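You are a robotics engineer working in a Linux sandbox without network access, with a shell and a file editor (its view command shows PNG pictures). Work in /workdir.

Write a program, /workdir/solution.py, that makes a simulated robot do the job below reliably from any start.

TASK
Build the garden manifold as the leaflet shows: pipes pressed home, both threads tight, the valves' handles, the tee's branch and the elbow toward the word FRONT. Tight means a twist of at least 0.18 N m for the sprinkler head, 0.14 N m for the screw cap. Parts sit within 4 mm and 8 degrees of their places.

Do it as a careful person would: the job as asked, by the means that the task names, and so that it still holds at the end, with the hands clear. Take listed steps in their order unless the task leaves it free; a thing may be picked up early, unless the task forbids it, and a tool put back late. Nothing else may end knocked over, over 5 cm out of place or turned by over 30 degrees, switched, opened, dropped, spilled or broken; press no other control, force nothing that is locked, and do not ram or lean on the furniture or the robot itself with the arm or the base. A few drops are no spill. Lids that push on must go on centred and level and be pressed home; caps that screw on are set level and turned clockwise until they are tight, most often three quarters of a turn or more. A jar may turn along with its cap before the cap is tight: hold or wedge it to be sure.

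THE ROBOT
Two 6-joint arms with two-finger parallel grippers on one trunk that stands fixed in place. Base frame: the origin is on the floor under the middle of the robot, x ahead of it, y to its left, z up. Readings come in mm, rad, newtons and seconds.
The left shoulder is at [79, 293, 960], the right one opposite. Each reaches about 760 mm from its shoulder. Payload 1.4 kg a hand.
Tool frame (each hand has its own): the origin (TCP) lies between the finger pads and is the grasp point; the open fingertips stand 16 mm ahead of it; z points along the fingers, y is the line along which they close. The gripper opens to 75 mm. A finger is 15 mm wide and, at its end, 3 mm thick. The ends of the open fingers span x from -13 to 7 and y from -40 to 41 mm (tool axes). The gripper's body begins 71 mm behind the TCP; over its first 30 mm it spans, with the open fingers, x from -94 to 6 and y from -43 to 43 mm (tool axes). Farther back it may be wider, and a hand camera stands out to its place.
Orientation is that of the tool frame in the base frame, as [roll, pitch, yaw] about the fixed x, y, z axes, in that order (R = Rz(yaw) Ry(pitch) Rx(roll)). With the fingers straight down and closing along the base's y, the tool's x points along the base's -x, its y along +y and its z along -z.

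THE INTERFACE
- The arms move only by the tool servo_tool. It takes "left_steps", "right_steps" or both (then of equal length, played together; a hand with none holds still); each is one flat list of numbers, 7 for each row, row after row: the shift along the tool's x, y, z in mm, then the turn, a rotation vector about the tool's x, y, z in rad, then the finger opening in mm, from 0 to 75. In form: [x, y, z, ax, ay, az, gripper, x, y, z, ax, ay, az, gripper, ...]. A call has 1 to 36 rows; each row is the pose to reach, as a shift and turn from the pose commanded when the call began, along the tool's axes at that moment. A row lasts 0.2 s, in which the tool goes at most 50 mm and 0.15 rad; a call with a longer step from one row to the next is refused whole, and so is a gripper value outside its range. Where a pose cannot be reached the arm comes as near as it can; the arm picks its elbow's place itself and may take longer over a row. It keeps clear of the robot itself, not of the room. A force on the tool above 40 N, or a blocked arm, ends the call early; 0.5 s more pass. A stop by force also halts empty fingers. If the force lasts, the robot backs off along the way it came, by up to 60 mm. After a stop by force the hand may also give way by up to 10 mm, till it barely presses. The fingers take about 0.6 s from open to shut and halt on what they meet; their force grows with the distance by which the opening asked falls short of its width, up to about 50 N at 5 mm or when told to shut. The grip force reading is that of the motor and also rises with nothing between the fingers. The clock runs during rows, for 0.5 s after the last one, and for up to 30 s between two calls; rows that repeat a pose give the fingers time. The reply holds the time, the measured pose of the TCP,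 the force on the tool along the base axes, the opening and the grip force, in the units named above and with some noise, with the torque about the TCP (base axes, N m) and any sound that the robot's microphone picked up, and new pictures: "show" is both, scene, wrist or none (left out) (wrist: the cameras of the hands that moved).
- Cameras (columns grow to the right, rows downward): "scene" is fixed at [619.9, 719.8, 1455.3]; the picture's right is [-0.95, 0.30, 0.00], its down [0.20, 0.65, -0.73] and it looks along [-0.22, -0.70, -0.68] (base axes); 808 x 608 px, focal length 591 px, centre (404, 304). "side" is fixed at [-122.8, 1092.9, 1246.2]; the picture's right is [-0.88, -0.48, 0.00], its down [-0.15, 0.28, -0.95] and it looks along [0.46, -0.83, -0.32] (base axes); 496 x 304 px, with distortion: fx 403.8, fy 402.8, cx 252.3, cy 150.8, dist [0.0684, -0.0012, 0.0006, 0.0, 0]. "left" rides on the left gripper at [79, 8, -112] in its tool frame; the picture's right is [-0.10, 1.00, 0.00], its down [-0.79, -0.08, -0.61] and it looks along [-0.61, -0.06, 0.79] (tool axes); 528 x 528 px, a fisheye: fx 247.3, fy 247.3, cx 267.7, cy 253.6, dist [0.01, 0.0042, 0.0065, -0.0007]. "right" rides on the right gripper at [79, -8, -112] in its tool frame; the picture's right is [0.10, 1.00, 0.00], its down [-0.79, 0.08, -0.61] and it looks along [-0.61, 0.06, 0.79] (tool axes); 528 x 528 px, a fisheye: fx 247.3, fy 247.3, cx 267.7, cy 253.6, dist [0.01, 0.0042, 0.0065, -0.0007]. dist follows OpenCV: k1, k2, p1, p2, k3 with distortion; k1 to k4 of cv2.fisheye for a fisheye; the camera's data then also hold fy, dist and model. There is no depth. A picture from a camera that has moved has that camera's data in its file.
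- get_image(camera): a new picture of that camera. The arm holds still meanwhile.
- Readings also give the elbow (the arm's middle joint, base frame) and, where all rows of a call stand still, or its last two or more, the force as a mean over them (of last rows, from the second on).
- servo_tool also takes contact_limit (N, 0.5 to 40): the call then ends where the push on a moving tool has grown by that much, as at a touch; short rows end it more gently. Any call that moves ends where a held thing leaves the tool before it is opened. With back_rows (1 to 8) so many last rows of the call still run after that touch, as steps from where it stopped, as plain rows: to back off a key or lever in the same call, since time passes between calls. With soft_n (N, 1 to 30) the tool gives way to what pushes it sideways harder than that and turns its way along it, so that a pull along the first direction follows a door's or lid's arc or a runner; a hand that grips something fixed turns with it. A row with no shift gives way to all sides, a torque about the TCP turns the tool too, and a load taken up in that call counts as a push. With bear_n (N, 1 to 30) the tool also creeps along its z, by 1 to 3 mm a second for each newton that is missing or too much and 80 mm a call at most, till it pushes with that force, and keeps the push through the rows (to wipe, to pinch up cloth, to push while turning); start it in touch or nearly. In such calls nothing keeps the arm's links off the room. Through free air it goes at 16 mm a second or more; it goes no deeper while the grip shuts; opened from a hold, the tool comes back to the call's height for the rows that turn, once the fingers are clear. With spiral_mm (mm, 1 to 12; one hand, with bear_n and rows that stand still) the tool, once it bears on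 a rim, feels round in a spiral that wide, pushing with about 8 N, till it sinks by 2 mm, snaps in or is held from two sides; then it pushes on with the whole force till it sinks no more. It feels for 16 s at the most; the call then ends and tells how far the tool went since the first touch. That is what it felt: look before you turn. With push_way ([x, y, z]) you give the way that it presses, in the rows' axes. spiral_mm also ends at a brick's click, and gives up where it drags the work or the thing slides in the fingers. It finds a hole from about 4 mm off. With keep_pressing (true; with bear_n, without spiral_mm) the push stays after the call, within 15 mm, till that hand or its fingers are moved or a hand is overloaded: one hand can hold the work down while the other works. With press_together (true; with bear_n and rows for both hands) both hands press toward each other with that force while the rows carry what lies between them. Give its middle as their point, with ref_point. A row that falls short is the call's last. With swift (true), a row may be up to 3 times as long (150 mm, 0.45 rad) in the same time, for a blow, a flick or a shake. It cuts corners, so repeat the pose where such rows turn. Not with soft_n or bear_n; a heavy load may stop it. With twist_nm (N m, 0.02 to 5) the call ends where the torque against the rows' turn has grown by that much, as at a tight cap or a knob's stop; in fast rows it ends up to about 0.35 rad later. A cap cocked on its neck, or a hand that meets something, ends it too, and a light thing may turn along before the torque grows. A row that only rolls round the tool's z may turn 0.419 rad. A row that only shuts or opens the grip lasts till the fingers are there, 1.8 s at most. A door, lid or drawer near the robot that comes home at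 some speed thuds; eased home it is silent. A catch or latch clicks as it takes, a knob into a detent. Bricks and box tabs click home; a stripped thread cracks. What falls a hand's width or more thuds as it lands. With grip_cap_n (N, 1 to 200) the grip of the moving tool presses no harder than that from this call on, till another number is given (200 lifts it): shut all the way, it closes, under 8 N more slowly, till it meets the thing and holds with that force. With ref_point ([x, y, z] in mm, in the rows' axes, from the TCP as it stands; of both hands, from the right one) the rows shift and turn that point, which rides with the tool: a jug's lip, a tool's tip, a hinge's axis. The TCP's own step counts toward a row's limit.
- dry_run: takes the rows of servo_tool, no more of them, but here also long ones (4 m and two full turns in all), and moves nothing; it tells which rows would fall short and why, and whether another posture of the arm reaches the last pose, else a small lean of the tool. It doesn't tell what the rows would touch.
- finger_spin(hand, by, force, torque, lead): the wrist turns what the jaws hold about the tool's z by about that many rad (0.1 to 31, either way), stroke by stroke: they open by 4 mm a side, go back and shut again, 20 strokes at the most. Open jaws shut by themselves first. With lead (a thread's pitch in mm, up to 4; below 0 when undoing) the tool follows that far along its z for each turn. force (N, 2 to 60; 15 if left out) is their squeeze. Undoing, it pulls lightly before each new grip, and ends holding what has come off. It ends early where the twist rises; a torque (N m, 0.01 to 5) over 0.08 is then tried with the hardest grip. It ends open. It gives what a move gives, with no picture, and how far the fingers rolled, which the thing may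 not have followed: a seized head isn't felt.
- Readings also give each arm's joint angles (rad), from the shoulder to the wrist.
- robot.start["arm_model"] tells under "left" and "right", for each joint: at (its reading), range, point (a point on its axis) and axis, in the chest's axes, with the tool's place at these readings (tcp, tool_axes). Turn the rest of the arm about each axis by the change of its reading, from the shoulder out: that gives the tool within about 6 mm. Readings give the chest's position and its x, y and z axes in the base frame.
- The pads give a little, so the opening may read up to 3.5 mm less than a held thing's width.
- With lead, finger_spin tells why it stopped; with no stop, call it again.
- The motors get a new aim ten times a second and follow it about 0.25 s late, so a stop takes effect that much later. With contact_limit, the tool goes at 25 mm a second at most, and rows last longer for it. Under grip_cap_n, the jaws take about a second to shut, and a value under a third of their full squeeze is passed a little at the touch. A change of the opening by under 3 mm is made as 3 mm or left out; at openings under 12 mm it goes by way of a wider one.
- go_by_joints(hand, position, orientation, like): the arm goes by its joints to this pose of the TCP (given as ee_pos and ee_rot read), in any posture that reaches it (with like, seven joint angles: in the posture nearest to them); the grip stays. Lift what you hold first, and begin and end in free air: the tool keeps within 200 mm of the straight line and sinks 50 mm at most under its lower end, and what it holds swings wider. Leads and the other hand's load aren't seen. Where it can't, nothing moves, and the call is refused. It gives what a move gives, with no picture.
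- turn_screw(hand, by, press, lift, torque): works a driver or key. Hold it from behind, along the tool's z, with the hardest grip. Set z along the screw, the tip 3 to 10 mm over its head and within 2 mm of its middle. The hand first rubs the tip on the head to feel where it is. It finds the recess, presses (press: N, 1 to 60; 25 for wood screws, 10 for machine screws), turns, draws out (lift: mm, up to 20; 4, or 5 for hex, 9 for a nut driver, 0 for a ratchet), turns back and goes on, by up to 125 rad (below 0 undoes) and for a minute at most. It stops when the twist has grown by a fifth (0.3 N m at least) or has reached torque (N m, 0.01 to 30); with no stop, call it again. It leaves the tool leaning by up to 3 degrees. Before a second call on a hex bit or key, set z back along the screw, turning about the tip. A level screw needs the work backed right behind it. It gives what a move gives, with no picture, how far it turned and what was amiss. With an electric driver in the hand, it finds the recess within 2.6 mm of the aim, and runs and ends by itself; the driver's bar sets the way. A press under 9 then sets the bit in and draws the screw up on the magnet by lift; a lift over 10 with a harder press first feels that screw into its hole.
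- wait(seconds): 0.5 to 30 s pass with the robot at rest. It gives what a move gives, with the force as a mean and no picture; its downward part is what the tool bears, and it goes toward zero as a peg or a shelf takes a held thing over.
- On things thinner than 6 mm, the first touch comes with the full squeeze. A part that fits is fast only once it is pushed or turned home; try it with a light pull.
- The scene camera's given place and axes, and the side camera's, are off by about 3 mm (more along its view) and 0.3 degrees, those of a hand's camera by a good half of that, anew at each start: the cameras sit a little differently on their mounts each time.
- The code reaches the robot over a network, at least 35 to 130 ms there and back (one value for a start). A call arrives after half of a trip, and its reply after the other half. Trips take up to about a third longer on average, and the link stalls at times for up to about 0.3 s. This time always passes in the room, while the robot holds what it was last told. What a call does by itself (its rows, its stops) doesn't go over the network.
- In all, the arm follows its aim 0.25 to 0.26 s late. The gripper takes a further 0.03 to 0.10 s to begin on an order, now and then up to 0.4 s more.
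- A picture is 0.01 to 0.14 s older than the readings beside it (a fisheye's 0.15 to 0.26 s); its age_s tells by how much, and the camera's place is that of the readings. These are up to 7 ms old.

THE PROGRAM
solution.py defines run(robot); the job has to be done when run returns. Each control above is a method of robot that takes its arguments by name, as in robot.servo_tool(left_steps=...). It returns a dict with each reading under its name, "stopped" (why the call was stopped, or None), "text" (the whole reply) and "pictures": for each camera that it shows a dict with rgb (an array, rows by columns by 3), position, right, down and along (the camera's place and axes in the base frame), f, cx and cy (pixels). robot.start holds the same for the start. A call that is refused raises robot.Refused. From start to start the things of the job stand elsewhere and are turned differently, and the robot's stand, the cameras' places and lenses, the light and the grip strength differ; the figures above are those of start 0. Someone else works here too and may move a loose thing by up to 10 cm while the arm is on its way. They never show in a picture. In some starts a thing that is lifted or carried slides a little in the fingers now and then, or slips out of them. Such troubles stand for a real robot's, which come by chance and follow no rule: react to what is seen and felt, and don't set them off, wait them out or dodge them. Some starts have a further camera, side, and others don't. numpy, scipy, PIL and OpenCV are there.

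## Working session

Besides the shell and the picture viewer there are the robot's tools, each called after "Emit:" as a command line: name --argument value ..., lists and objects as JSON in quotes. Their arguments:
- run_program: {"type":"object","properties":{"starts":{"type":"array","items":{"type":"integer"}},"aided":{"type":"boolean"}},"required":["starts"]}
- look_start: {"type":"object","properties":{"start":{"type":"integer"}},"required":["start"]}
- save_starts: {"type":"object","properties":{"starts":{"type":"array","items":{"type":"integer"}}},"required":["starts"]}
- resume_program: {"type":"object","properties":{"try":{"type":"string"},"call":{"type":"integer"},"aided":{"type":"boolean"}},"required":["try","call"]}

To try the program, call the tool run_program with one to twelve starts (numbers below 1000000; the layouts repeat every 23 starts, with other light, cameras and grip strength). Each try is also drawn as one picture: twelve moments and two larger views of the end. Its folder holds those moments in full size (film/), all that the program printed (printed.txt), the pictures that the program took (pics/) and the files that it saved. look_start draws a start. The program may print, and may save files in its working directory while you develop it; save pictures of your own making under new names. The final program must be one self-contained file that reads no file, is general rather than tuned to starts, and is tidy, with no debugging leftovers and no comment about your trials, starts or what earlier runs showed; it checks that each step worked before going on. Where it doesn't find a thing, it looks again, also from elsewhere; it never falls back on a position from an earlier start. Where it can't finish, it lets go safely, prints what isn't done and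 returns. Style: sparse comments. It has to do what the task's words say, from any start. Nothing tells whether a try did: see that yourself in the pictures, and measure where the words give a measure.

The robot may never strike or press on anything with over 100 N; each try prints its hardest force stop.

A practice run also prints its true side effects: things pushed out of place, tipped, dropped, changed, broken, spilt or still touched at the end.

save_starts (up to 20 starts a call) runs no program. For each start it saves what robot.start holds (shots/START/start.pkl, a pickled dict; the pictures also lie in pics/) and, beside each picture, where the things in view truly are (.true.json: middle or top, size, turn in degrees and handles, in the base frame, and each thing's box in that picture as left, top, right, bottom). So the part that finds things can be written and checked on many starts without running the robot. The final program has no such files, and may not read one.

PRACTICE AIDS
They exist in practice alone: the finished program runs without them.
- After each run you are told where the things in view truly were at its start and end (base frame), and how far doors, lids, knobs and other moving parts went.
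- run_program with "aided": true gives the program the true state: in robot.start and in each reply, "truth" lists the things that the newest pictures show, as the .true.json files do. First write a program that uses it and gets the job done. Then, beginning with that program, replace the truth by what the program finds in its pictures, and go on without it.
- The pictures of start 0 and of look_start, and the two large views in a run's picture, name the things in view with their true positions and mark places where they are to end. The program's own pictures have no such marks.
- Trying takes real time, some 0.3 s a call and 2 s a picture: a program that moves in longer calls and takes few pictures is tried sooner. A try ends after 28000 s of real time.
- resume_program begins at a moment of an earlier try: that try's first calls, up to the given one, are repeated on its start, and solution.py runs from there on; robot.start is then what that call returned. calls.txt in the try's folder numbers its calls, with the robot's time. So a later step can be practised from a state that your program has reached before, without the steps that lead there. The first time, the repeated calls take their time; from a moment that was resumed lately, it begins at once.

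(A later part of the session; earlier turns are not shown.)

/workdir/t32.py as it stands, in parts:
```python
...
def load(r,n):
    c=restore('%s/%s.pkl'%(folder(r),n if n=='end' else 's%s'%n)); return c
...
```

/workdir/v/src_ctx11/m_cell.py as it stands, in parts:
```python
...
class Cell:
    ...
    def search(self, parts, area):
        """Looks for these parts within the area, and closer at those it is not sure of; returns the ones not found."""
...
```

```bash
cd /workdir && for r in runs/02[2-9]_*; do awk -v r=$r '/>grab .*washer/ {g=$0; sub(/.*washer /,"",g); n=$2; t=""} /touch<grab/ {t=$4 " " $5 " " $6} /pinch<grasp/ {gap=$3} /watch<take/ && g!="" {x=$0; sub(/.*hand/,"hand",x); print substr(r,6), n, g, gap, $3, t, x; g=""}' $r/out.txt; done | sed 's/axis(0.0 -\?0.0 1.0)//; s/axis(-0.0 -\?0.0 1.0)//; s/ play16//; s/cost[0-9.]* //' | cut -c1-190
```

```text
026_start63 #219 R at(327 -351 738)  tilt29 reach267 grip(-5 0 10)  g29.7  hand(-3.0 0.3 8.8) s11 T(2.3 0.6 -34.3) t0 y-92.0
026_start63 #232 R at(327 -351 737)  tilt29 reach267 grip(-5 0 10)  g30.0  hand(-0.6 -0.1 10.1) s61 T(3.8 -0.5 -1.1) t0 y-91.0
027_start46 #780 L at(425 -256 737)  tilt44 reach658 grip(-7 0 9) g29.6 g29.1  hand(2.6 0.2 10.3) s26 T(1.7 -4.9 -26.6) t31 y-99.0
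027_start46 #798 L at(428 -256 735) axis(-0.0 -0.1 1.0) tilt47 reach659 grip(-8 0 8) g39.8 g39.8  hand(5.6 -0.4 11.6) s16 T(2.1 -2.4 -1.7) t27 y-96.0
027_start46 #816 L at(424 -252 736) axis(0.0 -0.4 0.9) tilt42 reach655 grip(-10 0 11) g29.9 g29.6  hand(6.2 0.0 12.5) s22 T(2.7 3.1 -29.3) t31 y-101.0
027_start46 #843 L at(425 -250 736) axis(0.0 -0.1 1.0) tilt41 reach653 grip(-7 0 9) g29.9 g29.9  hand(0.6 0.4 11.1) s55 T(1.6 -0.8 -2.9) t25 y-111.0
027_start51 #469 R at(327 -356 737)  tilt8 reach271 grip(-1 0 11) g29.9 g29.9  hand(-0.9 -0.0 9.9) s66 T(-1.4 0.4 1.0) t0 y-90.0
027_start54 #414 L at(374 -204 738)  tilt31 reach588 grip(-5 0 10) g30.3 g30.3  hand(-0.2 -0.1 10.3) s58 T(6.3 -5.6 -1.0) t11 y-95.0
027_start60 #608 R at(375 -357 738)  tilt44 reach314 grip(-7 0 9) g29.4 g29.1  hand(0.8 0.0 11.2) s5 T(1.3 0.5 -30.5) t0 y-90.0
027_start60 #624 R at(375 -358 738)  tilt44 reach314 grip(-7 0 9) g29.4 g29.1  hand(1.2 0.1 10.9) s46 T(1.6 0.1 -5.8) t1 y-90.0
028_start69 #538 L at(425 -257 737)  tilt44 reach658 grip(-7 0 13) g29.2 g28.9  hand(2.6 0.3 11.7) s14 T(2.3 1.0 -35.0) t0 y-89.0
028_start74 #615 R at(326 -356 738)  tilt14 reach270 grip(-3 0 11) g29.9 g29.9  hand(-1.0 0.1 10.7) s69 T(-0.5 0.1 1.0) t0 y-90.0
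028_start77 #472 L at(373 -204 738)  tilt30 reach589 grip(-4 0 14) g29.9 g29.9  hand(3.4 0.6 13.1) s65 T(3.1 -1.6 0.4) t1 y-90.0
028_start80 #713 R at(423 -307 738)  tilt7 reach364 grip(1 0 15) g29.0 g29.0  hand(2.0 -0.2 12.8) s8 T(0.8 2.7 -31.3) t0 y-90.0
028_start80 #729 R at(420 -308 737)  tilt7 reach361 grip(1 0 15) g29.0 g29.0  hand(4.7 0.4 14.6) s10 T(3.4 1.6 -27.4) t0 y-89.0
028_start80 #771 R at(419 -308 737)  tilt7 reach360 grip(1 0 15) g29.4 g29.0  hand(3.7 -0.3 12.8) s7 T(6.0 3.5 -27.8) t0 y-78.0
028_start80 #787 R at(420 -308 737)  tilt7 reach361 grip(1 0 15) g29.0 g29.0  hand(4.8 0.2 14.3) s13 T(5.7 1.4 -28.6) t0 y-92.0
028_start80 #820 R at(420 -308 737)  tilt7 reach361 grip(1 0 15) g29.0 g29.0  hand(4.3 1.4 13.9) s5 T(3.7 1.8 -28.4) t0 y-93.0
028_start80 #834 R at(419 -307 737)  tilt7 reach360 grip(1 0 15) g29.0 g29.0  hand(3.4 1.2 13.5) s6 T(3.5 2.3 -28.4) t0 y-95.0
028_start80 #848 L at(417 -305 737)  tilt53 reach693 grip(-9 0 12) g29.0 g29.0  hand(2.2 -0.1 12.2) s35 T(6.3 -0.3 -3.0) t6 y-105.0
028_start83 #449 R at(375 -357 738)  tilt44 reach313 grip(-7 0 13) g29.1 g29.1  hand(1.2 -0.1 13.2) s9 T(0.8 2.1 -32.4) t0 y-89.0
028_start83 #464 R at(376 -357 737)  tilt44 reach314 grip(-7 0 13) g29.1 g29.1  hand(6.3 0.7 14.7) s5 T(2.3 2.3 -28.1) t0 y-89.0
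028_start89 #445 L at(375 -306 737)  tilt53 reach674 grip(-9 0 12) g29.2 g29.2  hand(3.0 0.1 13.4) s23 T(1.5 0.2 -3.9) t1 y-89.0
028_start89 #471 L at(491 180 903)  tilt14 reach444 grip(-3 0 11) g30.8 g30.8  hand(-12.0 -0.1 13.9) s68 T(1.5 0.7 -0.9) t101 y38.0
029_start100 #422 L at(373 -205 737)  tilt29 reach591 grip(-3 0 12) g30.0 g29.1 F(0 -0 3) hand(2.5 0.5 4.8) s6 T(0.5 0.8 -32.5) t29 y-92.0
029_start100 #442 L at(375 -201 737) axis(0.1 0.4 0.9) tilt38 reach586 grip(-3 0 11) g29.1 g29.1 F(-2 2 2) hand(3.6 1.4 12.1) s15 T(0.8 -10.2 -26.6) t20 y-98.0
029_start100 #462 L at(372 -208 733)  tilt38 reach592 grip(-4 0 12) g30.0 g30.2 F(1 -2 0) hand(6.6 0.3 13.2) s2 T(5.2 -3.2 -23.6) t24 y-93.0
029_start100 #481 L at(372 -207 734) axis(0.1 0.4 0.9) tilt36 reach591 grip(0 0 12) play8 g29.1 g29.2 F(-1 4 3) hand(2.0 0.3 13.7) s54 T(4.7 -2.7 -1.9) t25 y-99.0
029_start100 #567 R at(449 -17 738)  tilt12 reach477 grip(6 0 11) g30.0 g29.9 F(-2 -1 1) hand(4.8 -1.3 18.5) s12 T(-2.6 -2.0 -28.2) t180 y-157.0
029_start103 #638 R at(423 -306 738)  tilt6 reach365 grip(2 0 12) g29.4 g29.4  hand(1.5 0.4 10.5) s6
029_start103 #653 R at(421 -306 737)  tilt7 reach362 grip(2 0 12) g29.0 g29.0 F(-2 0 4) hand(1.4 2.2 5.8) s16
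029_start103 #669 R at(421 -303 737)  tilt0 reach361 grip(-0 0 12) g29.4 g29.4 F(1 0 6) hand(0.7 0.1 6.6) s4
029_start103 #686 R at(421 -304 737)  tilt0 reach360 grip(-0 0 12) g29.0 g29.0 F(0 -0 4) hand(-2.0 1.9 4.6) s11
029_start103 #702 L at(421 -303 737) axis(-0.1 0.5 0.9) tilt55 reach694 grip(-3 0 12) g30.1 g29.0 F(-2 2 3) hand(5.4 -1.0 6.4) s10
029_start103 #721 R at(415 -300 736) axis(0.0 0.3 0.9) tilt39 reach354 grip(-8 0 9) g29.0 g29.0 F(-0 -2 6) hand(4.2 -0.9 12.1) s85
029_start103 #763 L at(482 -137 722) axis(0.1 0.0 1.0) tilt32 reach604 grip(-4 0 12) g29.0 g29.0 F(-2 2 3) hand(4.9 0.3 13.4) s8 T(3.6 -0.9 -32.5) t0 y-172.0
029_start103 #787 L at(481 -140 722) axis(0.1 -0.0 1.0) tilt32 reach605 grip(-4 0 12) g29.0 g29.0 F(-1 0 3) hand(5.1 0.1 12.9) s7 T(6.5 -0.9 -32.1) t0 y-168.0
029_start103 #811 R at(485 -138 722) axis(0.1 0.0 1.0) tilt9 reach455 grip(2 0 12) g26.9 g30.1 F(1 -0 3) hand(3.4 1.0 10.5) s10 T(-0.6 0.2 -33.9) t0 y-163.0
029_start106 #649 R at(376 -357 738)  tilt43 reach316 grip(-5 0 11) g29.2 g28.9 F(-1 1 2) hand(3.6 0.2 1.0) s26 T(1.1 1.3 -34.5) t0 y-87.0
029_start106 #687 R at(378 -355 737)  tilt44 reach317 grip(-5 0 11) g29.2 g29.2 F(-0 -0 2) hand(6.7 0.2 3.4) s53 T(-1.7 1.7 0.1) t1 y-85.0
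029_start106 #753 L at(523 128 902)  tilt14 reach491 grip(-3 0 11) g30.9 g30.9  hand(-7.8 -0.1 -0.6) s47 T(2.1 1.1 -1.3) t0 y-90.0
029_start110 #435 R at(427 -305 738)  tilt2 reach366 grip(-0 0 12) g27.8 g27.7 F(-2 1 4) hand(-2.3 1.6 3.2) s13 T(-5.8 -3.2 -33.7) t0 y-86.0
029_start110 #451 R at(427 -307 737)  tilt0 reach369 grip(3 0 12) g29.4 g29.4 F(-2 0 2) hand(3.8 0.0 8.1) s57 T(-1.2 -0.7 -0.3) t0 y-86.0
029_start110 #465 L at(396 -70 720)  tilt15 reach499 grip(0 0 12) g29.3 g29.0 F(-0 2 4) hand(7.6 -0.4 16.9) s69 T(-1.3 0.9 0.2) t0 y4.0
029_start110 #493 L at(542 187 903)  tilt14 reach492 grip(-3 0 11) g30.7 g30.7  hand(-1.9 0.0 -0.7) s39 T(-1.7 -0.7 -1.5) t0 y-90.0
029_start112 #429 L at(375 -306 737)  tilt52 reach677 grip(-7 0 10) g29.1 g28.9 F(-3 4 2) hand(1.5 0.0 6.3) s6 T(0.6 0.0 -31.5) t0 y-88.0
029_start112 #445 R at(375 -306 737)  tilt50 reach311 grip(-7 0 10) g29.1 g28.9 F(-1 -0 2) hand(2.8 0.0 5.9) s14 T(4.0 3.2 -29.7) t0 y-90.0
029_start112 #461 R at(378 -304 737)  tilt51 reach312 grip(-7 0 10) g29.1 g28.9 F(0 -0 2) hand(1.1 -0.0 4.6) s11 T(0.2 -1.3 -31.2) t0 y-90.0
029_start112 #477 L at(379 -306 737)  tilt51 reach678 grip(-7 0 10) g29.1 g28.9 F(0 -0 1) hand(2.3 0.1 8.1) s7 T(1.0 2.9 -32.1) t0 y-89.0
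029_start112 #494 R at(380 -305 737)  tilt50 reach314 grip(-7 0 10) g29.1 g28.9 F(0 -1 2) hand(2.5 0.0 5.0) s35 T(0.6 2.6 -30.4) t31 y-90.0
029_start112 #559 L at(379 -303 737) axis(0.0 0.3 0.9) tilt47 reach676 grip(-3 0 12) g29.1 g28.9 F(1 -1 -1) hand(8.5 -0.6 9.3) s3 T(0.0 0.4 -27.8) t26 y-84.0
029_start112 #594 L at(369 -306 738) axis(-0.1 0.4 0.9) tilt51 reach673 grip(-4 0 12) play8 g29.8 g30.0 F(-2 2 2) hand(6.2 0.2 10.4) s7 T(2.1 -3.9 -28.8) t0 y-101.0
029_start112 #611 R at(368 -308 737)  tilt50 reach302 grip(-7 0 10) g29.1 g28.9 F(-0 1 2) hand(3.5 -0.0 4.6) s23 T(-0.0 0.2 -31.1) t0 y-101.0
029_start112 #628 R at(369 -306 737)  tilt7 reach310 grip(2 0 12) g30.3 g29.2 F(1 -1 5) hand(2.2 1.8 4.0) s12 T(1.6 -3.3 -34.0) t0 y-112.0
029_start114 #527 R at(376 -305 738)  tilt47 reach311 grip(-5 0 11) g30.0 g30.0 F(-0 0 2) hand(2.7 0.4 6.6) s47 T(-1.1 -0.7 -1.1) t0 y-87.0
029_start114 #548 L at(430 -141 721) axis(0.1 0.0 1.0) tilt32 reach573 grip(-4 0 12) g29.7 g29.8 F(-2 3 3) hand(3.1 0.2 14.4) s35 T(4.6 -2.5 -2.5) t0 y-59.0
029_start92 #480 L at(425 -257 738)  tilt44 reach660 grip(-5 0 11) g29.2 g28.9 F(-1 2 2) hand(3.0 0.1 6.4) s30 T(-0.0 2.4 -31.0) t0 y-89.0
029_start92 #515 L at(427 -255 737)  tilt45 reach660 grip(-5 0 11) g28.9 g29.2 F(-2 4 1) hand(4.5 0.0 6.4) s51 T(-0.6 1.6 -1.2) t1 y-88.0
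029_start92 #538 L at(470 209 721) axis(0.1 -0.0 1.0) tilt24 reach417 grip(-3 0 12) g29.2 g28.9 F(-3 0 3) hand(3.3 -0.2 10.4) s14 T(4.6 0.4 -34.7) t0 y-63.0
029_start92 #570 L at(471 210 722) axis(0.1 -0.1 1.0) tilt13 reach421 grip(3 0 11) g30.0 g30.0 F(1 1 4) hand(-1.0 -1.1 16.0) s16 T(1.2 -0.4 -30.4) t0 y-68.0
029_start92 #593 L at(470 207 722) axis(0.1 -0.1 1.0) tilt31 reach417 grip(-4 0 12) g29.2 g28.9 F(-3 2 3) hand(3.8 -1.3 13.1) s11 T(7.3 -2.5 -33.4) t0 y-81.0
029_start92 #622 L at(472 205 722) axis(0.1 -0.1 1.0) tilt24 reach421 grip(-3 0 12) g28.9 g28.9 F(-1 0 4) hand(4.9 -0.5 12.5) s19 T(3.7 1.1 -32.4) t0 y-72.0
029_start92 #645 L at(473 204 722) axis(0.1 -0.1 1.0) tilt14 reach425 grip(3 0 11) g30.0 g30.0 F(-0 -0 3) hand(-3.8 -1.2 13.1) s13 T(-4.0 -2.6 -31.8) t0 y-75.0
029_start95 #502 L at(373 -307 737)  tilt52 reach676 grip(-7 0 10) g29.8 g29.8  hand(3.8 -0.0 11.3) s62 T(2.3 1.7 -0.9) t0 y-90.0
029_start97 #488 R at(326 -355 737)  tilt6 reach271 grip(-1 0 11) g29.8 g29.8 F(-3 1 6) hand(1.0 0.1 8.6) s63 T(-0.0 -0.9 -0.5) t2 y-91.0
029_start97 #504 R at(305 -142 720)  tilt6 reach291 grip(2 0 12) g28.1 g30.7 F(-0 -1 10) hand(2.8 0.6 14.9) s5 T(-1.7 -3.8 -31.1) t0 y-2.0
029_start97 #524 R at(302 -144 720)  tilt6 reach288 grip(-1 0 11) g30.2 g29.6 F(-0 -0 8) hand(-0.9 0.1 13.2) s10 T(-3.0 -1.8 -33.1) t0 y0.0
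029_start97 #554 R at(300 -146 720)  tilt15 reach285 grip(0 0 12) g30.2 g29.6 F(-1 -1 10) hand(5.1 0.0 14.7) s0 T(-4.2 -4.3 -31.4) t0 y0.0
029_start97 #577 R at(295 -148 720)  tilt7 reach278 grip(-1 0 11) g27.9 g30.7 F(-1 0 6) hand(-0.3 0.1 14.3) s10 T(-1.5 -3.4 -32.8) t0 y2.0
029_start97 #597 R at(291 -150 720)  tilt1 reach276 grip(-0 0 12) g27.7 g30.7 F(-0 0 9) hand(-1.1 0.2 14.2) s1 T(-0.4 -2.2 -31.8) t0 y8.0
029_start97 #624 R at(291 -149 720)  tilt6 reach275 grip(-1 0 11) g29.8 g30.0 F(-2 -1 7) hand(0.4 -0.2 14.0) s3 T(9.0 1.2 -33.6) t0 y-11.0
029_start97 #645 R at(301 -148 720)  tilt14 reach285 grip(0 0 12) g30.2 g30.4 F(-3 -2 9) hand(2.1 -0.1 14.2) s1 T(-4.2 -3.1 -32.4) t0 y-11.0
029_start97 #666 R at(301 -150 720)  tilt15 reach284 grip(0 0 12) g29.4 g29.0 F(-0 -2 6) hand(4.7 -0.2 17.0) s9 T(-1.4 -0.6 -29.2) t0 y14.0
029_start97 #686 R at(300 -149 720)  tilt6 reach283 grip(1 0 11) g30.2 g30.2 F(-2 -2 5) hand(-1.6 -0.1 15.6) s2 T(-1.6 -1.8 -30.9) t0 y14.0
029_start97 #706 R at(300 -150 720)  tilt8 reach282 grip(1 0 11) g29.0 g29.0  hand(4.3 -0.3 20.7) s2 T(-39.1 -33.1 -64.0) t0 y14.0
```

```bash
cd /workdir && cat pv.py t32.py t36.py | head -70; cat > t44.py <<'E'
import pickle,sys
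for r,a,b in [('029_start112',434,438),('029_start112',450,454),('029_start106',656,660),('029_start106',694,699),('029_start95',506,512),('029_start114',533,538),('029_start110',441,446),('029_start110',456,461)]:
    L=pickle.load(open(f'runs/{r}/tape.pkl','rb')); print(r)
    for n in range(a,b+1):
        name,args,rep=L[n][:3]; h='left' if 'left_steps' in args else 'right'
        print('  ',n,h,'cmd',args[h+'_steps'][-1],'gap',rep[h+'_finger_gap'],'gf',rep[h+'_grasp_force'],'z',rep[h+'_ee_pos'][2],'t',rep['clock'])
E
python t44.py
```

```text
# pv.py run call[,call..] [zoom half cx cy] : wrist pictures of these calls; O=0 leaves out the overlay
from dv2 import *
exec(open('/workdir/harness.py').read())
def folder(r): return glob.glob('/workdir/runs/'+r+'*')[0] if not os.path.exists('/workdir/runs/'+r) else '/workdir/runs/'+r
_pal={}
def look_of(log,files,n):
    while len(log[n])<4: n+=1
    e=log[n][3]; v=View(_fill(log[n][2],files)['pictures'][e['hand']]); v.T=e['view']; v.hands=[Body('hand',gripper(round(e["gap"]),True),e['tool'])]
    k=tuple(e['white']); v.palette=_pal[k]=_pal.get(k) or Palette(e['white']); B=[Body(m,SHAPES[m],T) for m,T,h in e['bodies']]
    for b,(m,T,h) in zip(B,e['bodies']): b.held=h
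    return n,v,B
def tile(ims,f='v/a.png',w=1100):
    k=max(1,min(len(ims),int(w/ims[0].shape[1]))); ims=ims+[ims[0]*0]*(-len(ims)%k); cv2.imwrite(f,np.vstack([np.hstack(ims[i:i+k]) for i in range(0,len(ims),k)]))
def crop(v,B,z,half,cx,cy,text=''):
    im=draw(v,Outline(v,B,B+v.hands) if B else None,z); cx,cy=np.clip([cx,cy],half,528-half); im=im[int(z*(cy-half)):,int(z*(cx-half)):][:int(2*z*half),:int(2*z*half)].copy(); cv2.putText(im,text,(3,14),0,.5,(0,0,255)); return im
if __name__=='__main__':
    log,files=load_tape(folder(sys.argv[1])); z,half,cx,cy=[float(x) for x in (sys.argv[3:]+['2','80','267','220'][len(sys.argv)-3:])]; ims=[]
    for n in map(int,sys.argv[2].split(',')):
        n,v,B=look_of(log,files,n); ims.append(crop(v,B*(os.environ.get('O')!='0'),z,half,cx,cy,str(n)))
    tile(ims)
from pv import *
from t8 import describe
def load(r,n):
    c=restore('%s/%s.pkl'%(folder(r),n if n=='end' else 's%s'%n)); return c
if __name__=='__main__':
    c=load(*sys.argv[1:3]); g=c.open_goals()[0]; print(g.name,g.seat()[:3,3].round(),c.table.round())
    for p in c.parts:
        if p.name==g.name and p in c.world.bodies and not isinstance(p.holder,Body):
            grips,kind=Grips(p),kind_of(p.name); end=Station(c,grips,shifted(g.seat(),g.drop*UP)@SPINS,g.depth-g.drop+20,1.0); a=end.best.copy(); end.checked()
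            print(p.centre.round(),p.T[:3,2].round(2),'end',np.isfinite(a).sum(1),np.isfinite(end.best).sum(1),end.best.min(1))
            for k in np.flatnonzero(np.isfinite(a).any(0))[::3]: T=grips.tools[k]; print('   ',T[:3,3].round(),'tilt %.0f'%np.degrees(np.arccos(-T[2,2])),'up' if T[2,0]>0 else 'dn',a[:,k].round(1),end.best[:,k].round(1))
            t=time.time(); cost,route=plan(c,p,g); print(cost,describe(c,route),time.time()-t)
# t36.py run calls name [zoom half]: crops centred on a body, with and without its outline
from pv import *
log,files=load_tape(folder(sys.argv[1])); z,half=[float(x) for x in (sys.argv[4:]+['3.5','45'][len(sys.argv)-4:])]; A=[]; C=[]
for n in map(int,sys.argv[2].split(',')):
    n,v,B=look_of(log,files,n); tool=v.hands[0].T
    b=min([b for b in B if b.name==sys.argv[3]],key=lambda b:norm(b.centre-tool[:3,3])); cx,cy=v.project(b.centre)
    A.append(crop(v,B,z,half,cx,cy,str(n))); C.append(crop(v,[],z,half,cx,cy,str(n)))
cv2.imwrite('v/a.png',np.vstack([np.hstack(A),np.hstack(C)]))
029_start112
   434 left cmd 47.0 gap 46.9 gf 0.1 z 749.9 t 1028.0
   435 left cmd 29.5 gap 29.2 gf 1.3 z 750.2 t 1029.0
   436 left cmd 29.5 gap 29.1 gf 0.6 z 750.2 t 1030.1
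   437 left cmd 29.5 gap 28.9 gf 0.4 z 780.6 t 1032.1
   438 left cmd 29.5 gap 28.9 gf 0.1 z 780.7 t 1033.4
029_start112
   450 right cmd 47.0 gap 46.9 gf 0.0 z 742.0 t 1082.2
   451 right cmd 29.5 gap 29.1 gf 0.8 z 741.8 t 1083.3
   452 right cmd 29.5 gap 29.1 gf 0.9 z 741.8 t 1084.3
   453 right cmd 29.5 gap 28.9 gf 0.0 z 770.5 t 1086.4
   454 right cmd 29.5 gap 28.9 gf 0.0 z 770.6 t 1087.6
029_start106
   656 right cmd 47.0 gap 46.9 gf 0.0 z 746.3 t 1419.8
   657 right cmd 29.5 gap 29.2 gf 0.6 z 746.3 t 1420.8
   658 right cmd 29.5 gap 29.2 gf 0.8 z 746.3 t 1421.8
   659 right cmd 29.5 gap 28.9 gf 0.1 z 776.6 t 1423.8
   660 right cmd 29.5 gap 28.9 gf 0.0 z 776.8 t 1425.0
029_start106
   694 right cmd 29.5 gap 29.2 gf 0.2 z 745.9 t 1553.8
   695 right cmd 29.5 gap 29.2 gf 1.0 z 775.9 t 1555.8
   696 right cmd 29.5 gap 29.2 gf 0.5 z 775.9 t 1557.0
   697 right cmd 29.5 gap 29.2 gf 0.8 z 943.6 t 1565.0
   698 left cmd 75.0 gap 75.1 gf 0.1 z 1020.5 t 1570.4
   699 right cmd 29.5 gap 29.2 gf 0.9 z 943.5 t 1571.6
029_start95
   506 left cmd 47.0 gap 46.7 gf 0.1 z 757.4 t 1202.2
   507 left cmd 29.5 gap 29.8 gf 1.1 z 757.7 t 1207.8
   508 left cmd 29.5 gap 29.8 gf 0.7 z 757.7 t 1208.8
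   509 left cmd 29.5 gap 29.8 gf 0.8 z 784.9 t 1210.8
   510 left cmd 29.5 gap 29.8 gf 0.9 z 785.4 t 1211.9
   511 left cmd 29.5 gap 29.8 gf 0.9 z 942.4 t 1218.5
   512 right cmd 75.0 gap 75.0 gf 0.1 z 1034.8 t 1223.0
029_start114
   533 right cmd 29.5 gap 30.0 gf 0.1 z 748.2 t 1386.3
   534 right cmd 29.5 gap 30.0 gf 0.1 z 748.2 t 1387.3
   535 right cmd 29.5 gap 30.0 gf 0.1 z 778.3 t 1389.3
   536 right cmd 29.5 gap 30.0 gf 0.1 z 778.4 t 1390.6
   537 right cmd 29.5 gap 30.0 gf 0.0 z 769.5 t 1394.2
   538 right cmd 29.5 gap 30.0 gf 0.1 z 746.5 t 1395.4
029_start110
   441 right cmd 29.5 gap 28.2 gf 2.1 z 745.7 t 1011.6
   442 right cmd 29.5 gap 27.8 gf 0.3 z 747.4 t 1012.5
   443 right cmd 29.5 gap 27.7 gf 0.0 z 775.0 t 1014.3
   444 right cmd 29.5 gap 27.7 gf 0.1 z 775.1 t 1015.5
   445 right cmd 45.0 gap 44.6 gf 0.0 z 775.2 t 1016.7
   446 right cmd 75.0 gap 74.7 gf 0.2 z 826.6 t 1019.5
029_start110
   456 right cmd 29.5 gap 29.4 gf 51.2 z 745.2 t 1061.1
   457 right cmd 29.5 gap 29.4 gf 51.6 z 745.6 t 1062.1
   458 right cmd 29.5 gap 29.4 gf 51.9 z 777.5 t 1064.0
   459 right cmd 29.5 gap 29.4 gf 50.9 z 777.7 t 1065.2
   460 right cmd 29.5 gap 29.4 gf 51.1 z 770.4 t 1073.8
   461 right cmd 29.5 gap 29.4 gf 51.2 z 770.3 t 1075.0
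```

```bash
cd /workdir && grep -l washer x*.py; cat x5.py | head -60; python t36.py 029_start110 455,459,461 washer 4 40
```

```text
x4.py
x_common.py
x_survey.py
RESUME=()
def main(robot):
    W,A,get=boot(robot); a=A['left']; H=get('header')[0]; k=0 if H.T[1,0]<0 else 3; b=sorted(get('long pipe'),key=lambda b:b.T[0,3])[1]
    S=lambda z: H.T@pose([OUTLETS[k],0,SOCKET_TOP+z]); tilt=45*DEG; rng=np.random.default_rng(1); LOG=[]
    b=min(get('long pipe'),key=lambda b:b.T[1,3])
    pick(W,a,b,65,bearing(a,b.T[:3,3])+.25,tilt,lift=130)
    hd=bearing(a,S(0)[:3,3]); a.follow([a.joints(carry_pose(a,b,S(60),hd))[0]],look=True)
    rel=lambda:(inverse(S(0))@b.T)[:3,3]
    at=lambda z,xy=(0,0): carry_pose(a,b,S(z)@pose([*xy,0]),hd)
    def aim():
        M=np.linalg.inv(about(apply(inverse(a.T),b.T[:3,3]))); a.go(shifted(a.T,[0,0,max(0,14-rel()[2])]),pace=6); W.doubt(b,M@spread((.3,.2,.3),(.5,1.5,.5))@M.T); W.doubt(H,spread((.5,.5,0),(0,0,.2)))
        a.go(at(20),look=True); a.go(at(12),look=True); a.go(at(7),look=True); print('aim',robot.n,rel(),[t for t in tru(robot,'long pipe','header') if t[2][0]>780 or t[0][0]=='m'])
    aim()
    for t in range(40):
        xy=rng.normal(0,.6,2); up=[shifted(a.T,[0,0,4-rel()[2]])] if t else []
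        a.go(*up,at(3,xy),at(-4.5,xy),pace=3); LOG.append(('tap',xy,rel(),a.force,(inverse(S(0))@b.T)[:2,2]))
        if t%20==19: aim()
    for t in range(6):
        a.go(at(3),at(-1),pace=3); p=rel(); u=np.arange(1,31)*.62; T=a.T; f=1.+.5*(t%2)
        bear(a,[shifted(T,[(.8+.13*x)*np.cos(x),(.8+.13*x)*np.sin(x),-2-p[2]]) for x in u],f,look=False); print('spiral',f,p,rel(),a.mean); aim()
    for t in range(4):
        a.go(at(3),at(-1,(1,1)),pace=3); p=rel()
        a.hold(rows=2,bear_n=5,spiral_mm=4,push_way=list(-a.T[2,:3])); print('builtin',p,rel(),a.force,said(robot.last)); a.command=a.q; a.unsure[:]=1
        if 'snap' in a.text: break
        aim()
    pickle.dump(LOG,open('log.pkl','wb')); leave(W,a,b)
```

View /workdir/v/a.png

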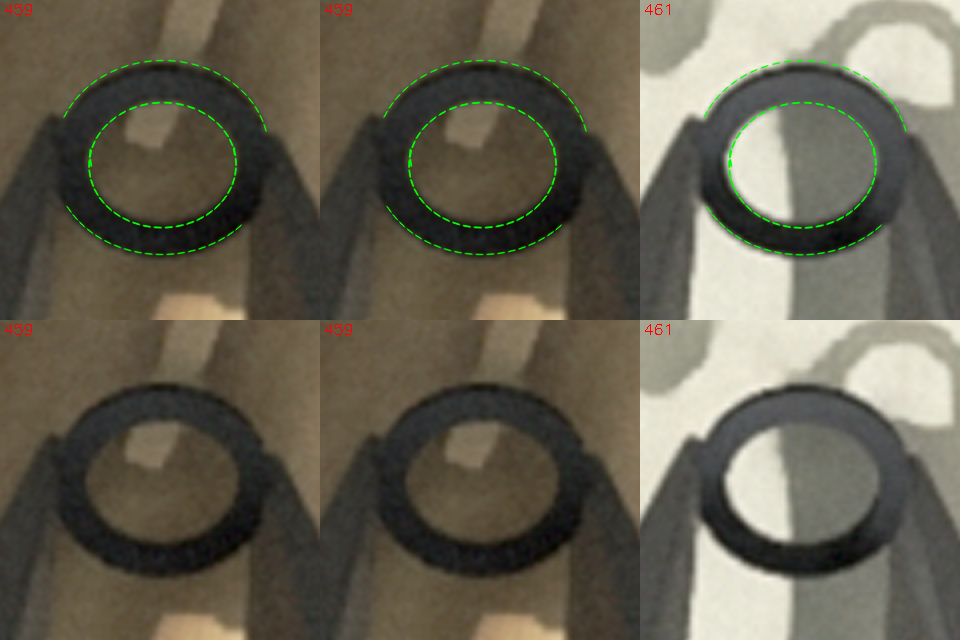

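```bash
cd /workdir && grep -n -i -B2 -A14 washer x4.py | cut -c1-260 | head -50; for r in runs/01[5-9]_* runs/02[01]_*; do grep -l -i washer $r/printed.txt 2>/dev/null; done; cat > t44.py <<'E'
import pickle,sys,glob,re
for r in sorted(glob.glob('runs/02[6-9]_*')):
    L=pickle.load(open(f'{r}/tape.pkl','rb')); T=open(r+'/out.txt').read().split('\n'); w=0
    for l in T:
        if '>grab' in l: w='washer' in l; head=l
        m=re.match(r'\s+(\d+)([lr]) watch<take',l)
        if m and w:
            n=int(m[1]); h={'l':'left','r':'right'}[m[2]]; z=re.search(r'T\(\S+ \S+ (\S+)\)',l)
            print(r[5:],n,re.search(r'tilt\d+',head)[0],'z',z and z[1],[(L[k][2][h+'_finger_gap'],L[k][2][h+'_grasp_force']) for k in range(n-3,n+1)],[L[k][2].get('heard') for k in range(n-3,n+1) if L[k][2].get('heard')])
E
python t44.py
```

```text
15-    T=a.T; c=b.T[:3,3]
16-    for ang in (-.1,-.2,-.3,-.2,0): bear(a,[spun(T,c,ang)],3); print('twist',ang,a.torque,tru(robot,'adaptor','header'),said(robot.last))
17:    leave(W,a,b); ad=b; b=get('washer')[0]; S=lambda z: ad.T@pose([0,0,46.4+z])
18-    a.follow([a.joints(pose(b.T[:3,3]+[0,0,230])@leaning(0,.5))[0]])
19:    pick(W,a,b,1.5,0,tilt,opening=45,lift=220,deep=10,grip_cap_n=4); print(tru(robot,'washer'))
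20:    a.follow([a.joints(carry_pose(a,b,S(25),hd))[0]],look=True); insert(W,a,b,S,hd,8,0); leave(W,a,b,40); print('washer',tru(robot,'washer','adaptor'))
21-    b=get('sprinkler head')[0]; a.follow([a.joints(pose(b.T[:3,3]+[0,0,230])@leaning(0,.5))[0]])
22-    pick(W,a,b,10,0,tilt,opening=48,lift=220,deep=6,grip_cap_n=200)
23-    a.follow([a.joints(carry_pose(a,b,S(25),hd))[0]],look=True); insert(W,a,b,S,hd,6,0); leave(W,a,b,48); print('sprinkler',tru(robot,'sprinkler head','adaptor')); park(a)
24-    L=A['left']; L.follow([L.joints(pose([300,130,1060])@leaning(-60*DEG,75*DEG))[0]])
25-    for hd in (0,90,-90):
26-        a.follow([a.joints(pose([350,-130,950])@leaning(hd*DEG,0))[0]]); L.hold(rows=1,show='wrist'); pickle.dump((L.camera(),a.T,a.q,robot.last['pictures']['left']),open(f'hand{hd}.pkl','wb'))
27-    park(a); park(L)
026_start63 227 tilt29 z -34.3 [(29.7, 0.5), (29.7, 0.2), (29.7, 0.0), (29.7, 0.1)] []
026_start63 241 tilt29 z -1.1 [(29.7, 0.3), (30.0, 0.5), (30.0, 1.3), (30.0, 1.5)] []
027_start46 790 tilt44 z -26.6 [(29.6, 2.8), (29.6, 2.4), (29.1, 0.1), (29.1, 0.0)] []
027_start46 808 tilt47 z -1.7 [(39.8, 50.2), (39.8, 49.8), (39.8, 49.9), (39.8, 50.2)] []
027_start46 826 tilt42 z -29.3 [(29.9, 0.5), (29.9, 0.6), (29.6, 0.1), (29.6, 0.0)] []
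027_start46 853 tilt41 z -2.9 [(29.9, 0.8), (29.9, 1.0), (29.9, 1.3), (29.9, 1.2)] []
027_start51 478 tilt8 z 1.0 [(29.9, 1.1), (29.9, 0.5), (29.9, 0.8), (29.9, 1.4)] []
027_start54 424 tilt31 z -1.0 [(29.4, 1.9), (30.3, 8.4), (30.3, 8.2), (30.3, 8.0)] []
027_start60 617 tilt44 z -30.5 [(29.1, 0.4), (29.4, 1.0), (29.1, 0.6), (29.1, 0.1)] []
027_start60 633 tilt44 z -5.8 [(29.4, 1.2), (29.4, 1.3), (29.1, 0.8), (29.1, 0.8)] []
028_start69 547 tilt44 z -35.0 [(29.2, 1.1), (29.2, 0.1), (28.9, 0.1), (28.9, 0.0)] []
028_start74 623 tilt14 z 1.0 [(29.9, 1.1), (29.9, 0.9), (29.9, 0.5), (29.9, 1.0)] []
028_start77 482 tilt30 z 0.4 [(29.9, 0.5), (29.9, 0.8), (29.9, 1.0), (29.9, 0.7)] []
028_start80 722 tilt7 z -31.3 [(29.0, 1.0), (29.0, 1.5), (29.0, 0.0), (29.0, 0.1)] []
028_start80 736 tilt7 z -27.4 [(29.0, 1.0), (29.0, 0.9), (29.0, 0.1), (29.0, 0.2)] []
028_start80 780 tilt7 z -27.8 [(30.0, 0.1), (29.4, 0.8), (29.0, 0.1), (29.0, 0.1)] []
028_start80 794 tilt7 z -28.6 [(29.0, 0.1), (29.0, 0.4), (29.0, 0.0), (29.0, 0.0)] []
028_start80 827 tilt7 z -28.4 [(29.0, 0.6), (29.0, 1.2), (29.0, 0.1), (29.0, 0.1)] []
028_start80 841 tilt7 z -28.4 [(29.0, 0.5), (29.0, 1.2), (29.0, 0.0), (29.0, 0.0)] []
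028_start80 857 tilt53 z -3.0 [(29.0, 0.1), (29.0, 0.3), (29.0, 1.4), (29.0, 0.6)] []
028_start83 457 tilt44 z -32.4 [(29.1, 0.8), (29.1, 1.0), (29.1, 0.1), (29.1, 0.0)] []
028_start83 471 tilt44 z -28.1 [(29.1, 0.0), (29.1, 0.8), (29.1, 0.2), (29.1, 0.0)] []
028_start89 454 tilt53 z -3.9 [(29.1, 0.2), (29.2, 1.8), (29.2, 0.8), (29.2, 0.9)] []
029_start100 433 tilt29 z -32.5 [(30.0, 0.0), (30.0, 0.1), (29.1, 0.1), (29.1, 0.0)] []
029_start100 453 tilt38 z -26.6 [(29.1, 0.6), (29.1, 0.3), (29.1, 0.0), (29.1, 0.1)] []
029_start100 473 tilt38 z -23.6 [(30.0, 0.1), (30.0, 0.0), (30.2, 0.1), (30.2, 0.1)] []
029_start100 492 tilt36 z -1.9 [(28.9, 0.0), (29.1, 0.6), (29.2, 0.6), (29.2, 0.4)] []
029_start100 576 tilt12 z -28.2 [(30.0, 0.1), (30.0, 0.2), (29.9, 0.1), (29.9, 0.0)] []
029_start103 646 tilt6 z None [(30.4, 1.2), (29.4, 0.7), (29.4, 0.0), (29.4, 0.1)] []
029_start103 662 tilt7 z None [(30.1, 0.6), (29.0, 0.6), (29.0, 0.1), (29.0, 0.1)] []
029_start103 679 tilt0 z None [(27.3, 1.4), (29.4, 0.4), (29.4, 0.0), (29.4, 0.1)] []
029_start103 695 tilt0 z None [(29.0, 0.3), (29.0, 0.9), (29.0, 0.0), (29.0, 0.0)] []
029_start103 713 tilt55 z None [(30.1, 0.0), (30.1, 0.1), (29.0, 0.1), (29.0, 0.0)] []
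029_start103 732 tilt39 z None [(28.7, 8.5), (29.0, 10.7), (29.0, 10.9), (29.0, 11.2)] []
029_start103 773 tilt32 z -32.5 [(29.0, 0.6), (29.0, 0.6), (29.0, 0.0), (29.0, 0.1)] []
029_start103 797 tilt32 z -32.1 [(29.0, 0.0), (29.0, 0.3), (29.0, 0.0), (29.0, 0.1)] []
029_start103 820 tilt9 z -33.9 [(26.9, 0.2), (26.9, 0.5), (30.1, 0.0), (30.1, 0.1)] []
029_start106 660 tilt43 z -34.5 [(29.2, 0.6), (29.2, 0.8), (28.9, 0.1), (28.9, 0.0)] []
029_start106 696 tilt44 z 0.1 [(29.2, 0.2), (29.2, 0.2), (29.2, 1.0), (29.2, 0.5)] []
029_start110 444 tilt2 z -33.7 [(28.2, 2.1), (27.8, 0.3), (27.7, 0.0), (27.7, 0.1)] []
029_start110 459 tilt0 z -0.3 [(29.4, 51.2), (29.4, 51.6), (29.4, 51.9), (29.4, 50.9)] []
029_start110 476 tilt15 z 0.2 [(29.3, 1.6), (29.3, 1.7), (29.0, 0.2), (29.0, 0.5)] []
029_start112 438 tilt52 z -31.5 [(29.2, 1.3), (29.1, 0.6), (28.9, 0.4), (28.9, 0.1)] []
029_start112 454 tilt50 z -29.7 [(29.1, 0.8), (29.1, 0.9), (28.9, 0.0), (28.9, 0.0)] []
029_start112 470 tilt51 z -31.2 [(29.1, 0.0), (29.1, 0.5), (28.9, 0.0), (28.9, 0.0)] []
029_start112 488 tilt51 z -32.1 [(29.1, 0.6), (29.1, 0.6), (29.1, 0.5), (28.9, 0.1)] []
029_start112 505 tilt50 z -30.4 [(28.9, 0.6), (29.1, 0.1), (29.1, 0.6), (28.9, 0.1)] []
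029_start112 570 tilt47 z -27.8 [(29.1, 0.3), (29.1, 0.7), (28.9, 0.0), (28.9, 0.1)] []
029_start112 605 tilt51 z -28.8 [(29.8, 0.1), (29.8, 0.2), (30.0, 0.0), (30.0, 0.1)] []
029_start112 621 tilt50 z -31.1 [(29.1, 1.0), (29.1, 0.7), (28.9, 0.1), (28.9, 0.1)] []
029_start112 637 tilt7 z -34.0 [(30.3, 0.1), (30.3, 0.0), (29.2, 0.0), (29.2, 0.0)] []
029_start114 536 tilt47 z -1.1 [(30.0, 0.1), (30.0, 0.1), (30.0, 0.1), (30.0, 0.1)] []
029_start114 557 tilt32 z -2.5 [(29.8, 0.6), (29.7, 0.3), (29.8, 1.3), (29.8, 0.3)] []
029_start92 490 tilt44 z -31.0 [(29.2, 0.1), (29.2, 1.1), (28.9, 0.0), (28.9, 0.1)] []
029_start92 526 tilt45 z -1.2 [(29.2, 0.8), (28.9, 0.0), (29.2, 0.0), (29.2, 0.2)] []
029_start92 547 tilt24 z -34.7 [(29.2, 0.0), (29.2, 0.8), (28.9, 0.1), (28.9, 0.0)] []
029_start92 578 tilt13 z -30.4 [(28.1, 1.0), (30.0, 0.2), (30.0, 0.1), (30.0, 0.0)] []
029_start92 601 tilt31 z -33.4 [(29.2, 0.3), (29.2, 1.0), (28.9, 0.0), (28.9, 0.1)] []
029_start92 630 tilt24 z -32.4 [(30.0, 0.1), (28.9, 0.0), (28.9, 0.0), (28.9, 0.0)] []
029_start92 654 tilt14 z -31.8 [(30.0, 0.1), (30.0, 0.2), (30.0, 0.1), (30.0, 0.0)] []
029_start95 510 tilt52 z -0.9 [(29.8, 1.1), (29.8, 0.7), (29.8, 0.8), (29.8, 0.9)] []
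029_start97 497 tilt6 z -0.5 [(29.8, 2.0), (29.8, 1.2), (29.8, 1.7), (29.8, 1.1)] []
029_start97 512 tilt6 z -31.1 [(28.1, 3.3), (28.1, 2.9), (30.7, 0.0), (30.7, 0.1)] []
029_start97 532 tilt6 z -33.1 [(30.2, 2.2), (30.2, 3.6), (29.6, 0.0), (29.6, 0.0)] []
029_start97 565 tilt15 z -31.4 [(30.2, 4.6), (30.2, 3.6), (29.6, 0.0), (29.6, 0.1)] []
029_start97 585 tilt7 z -32.8 [(30.7, 0.1), (27.9, 2.1), (30.7, 0.1), (30.7, 0.0)] []
029_start97 605 tilt1 z -31.8 [(30.4, 0.1), (27.7, 2.4), (30.7, 0.0), (30.7, 0.0)] []
029_start97 633 tilt6 z -33.6 [(29.8, 0.1), (29.8, 0.5), (30.0, 0.1), (30.0, 0.1)] []
029_start97 654 tilt14 z -32.4 [(30.2, 0.2), (30.2, 0.1), (30.4, 0.1), (30.4, 0.0)] []
029_start97 674 tilt15 z -29.2 [(29.4, 2.6), (29.4, 2.6), (29.0, 0.0), (29.0, 0.0)] []
029_start97 694 tilt6 z -30.9 [(30.2, 1.2), (30.2, 0.3), (30.2, 0.1), (30.2, 0.1)] []
029_start97 716 tilt8 z -64.0 [(29.0, 0.1), (29.0, 0.1), (29.0, 0.1), (29.0, 0.1)] []
```

```bash
cd /workdir && cat > t45.py <<'E'
import pickle,glob
for f in sorted(glob.glob('runs/0*/tape.pkl')):
    try: L=pickle.load(open(f,'rb'))
    except Exception as e: continue
    it=L.items() if isinstance(L,dict) else enumerate(L); it=list(it)
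    for i,(n,e) in enumerate(it):
        if isinstance(e[1],dict) and e[1].get('grip_cap_n',200)<10:
            print(f,n)
            for m,x in it[i-1:i+14]:
                r=x[2]
                if isinstance(r,dict):
                    w=[(t['centre'],t['tilt'],t.get('size')) for t in r.get('truth') or [] if 'washer' in t['name']]
                    print('   ',m,[x[1][k][-1] for k in x[1] if 'steps' in k],r['right_finger_gap'],r['right_grasp_force'],r['right_ee_pos'],list(r.get('pictures') or []),w)
            break
E
python t45.py | cut -c1-220
```

```text
runs/019_start60/tape.pkl 103
    102 [45.0] 45.5 0.1 [369.6, -356.6, 746.0] ['right'] [([377.0, -356.0, 738.0], 0, [31.0, 31.0, 3.0])]
    103 [0.0] 19.8 4.1 [369.2, -356.9, 746.3] [] [([377.0, -355.0, 738.0], 0, [31.0, 31.0, 3.0])]
    104 [0.0] 19.8 3.8 [369.3, -356.9, 746.3] [] [([377.0, -355.0, 738.0], 0, [31.0, 31.0, 3.0])]
    105 [0.0] 19.8 4.0 [371.3, -358.4, 968.7] ['right'] [([378.0, -357.0, 959.0], 0, [31.0, 31.0, 3.0])]
    106 [0.0] 19.8 3.5 [503.4, 124.1, 924.2] ['right'] [([510.0, 123.0, 911.0], 1, [31.0, 31.0, 3.0])]
    107 [0.0] 19.8 4.0 [507.0, 123.0, 922.4] ['right'] [([512.0, 124.0, 910.0], 3, [31.0, 31.0, 3.0])]
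    108 [0.0] 19.8 4.2 [507.6, 123.7, 921.4] ['right'] [([512.0, 124.0, 910.0], 4, [31.0, 31.0, 3.0])]
    109 [0.0] 20.0 4.5 [506.3, 125.3, 920.8] ['right'] [([512.0, 124.0, 909.0], 10, [31.0, 31.0, 3.0])]
    110 [0.0] 30.2 6.7 [511.0, 128.5, 917.4] [] [([516.0, 128.0, 906.0], 28, [31.0, 31.0, 3.0])]
    111 [0.0] 30.7 4.7 [512.1, 132.3, 915.9] [] [([518.0, 130.0, 906.0], 39, [31.0, 31.0, 3.0])]
    112 [0.0] 30.4 4.6 [514.7, 131.4, 915.8] [] [([519.0, 130.0, 906.0], 36, [31.0, 31.0, 3.0])]
    113 [0.0] 30.7 5.5 [514.2, 132.6, 914.8] [] [([519.0, 131.0, 906.0], 34, [31.0, 31.0, 3.0])]
    114 [0.0] 30.7 5.9 [512.4, 132.4, 915.2] [] [([519.0, 130.0, 906.0], 34, [31.0, 31.0, 3.0])]
    115 [0.0] 30.4 5.0 [510.1, 125.5, 916.3] [] [([513.0, 125.0, 906.0], 33, [31.0, 31.0, 3.0])]
    116 [0.0] 30.4 5.4 [502.6, 122.8, 911.4] ['right'] [([507.0, 120.0, 902.0], 42, [31.0, 31.0, 3.0])]
```

```bash
cd /workdir && python - <<'E'
import pickle,cv2,glob,hashlib,numpy as np
L=pickle.load(open('runs/019_start60/tape.pkl','rb'))
F={hashlib.md5(np.ascontiguousarray(cv2.imread(f)[:,:,::-1]).tobytes()).hexdigest():f for f in glob.glob('runs/019_start60/pics/*.png')}
ims=[]
for n in (102,105,107,109,116):
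    im=cv2.imread(F[L[n][2]['pictures']['right']['rgb']])[170:270,215:315]; im=cv2.resize(im,None,fx=3.3,fy=3.3,interpolation=cv2.INTER_CUBIC); cv2.putText(im,str(n),(3,14),0,.5,(0,0,255)); ims.append(im)
ims.append(ims[0]*0)
cv2.imwrite('v/a.png',np.vstack([np.hstack(ims[:3]),np.hstack(ims[3:])]))
E
```

```text
(no output)
```

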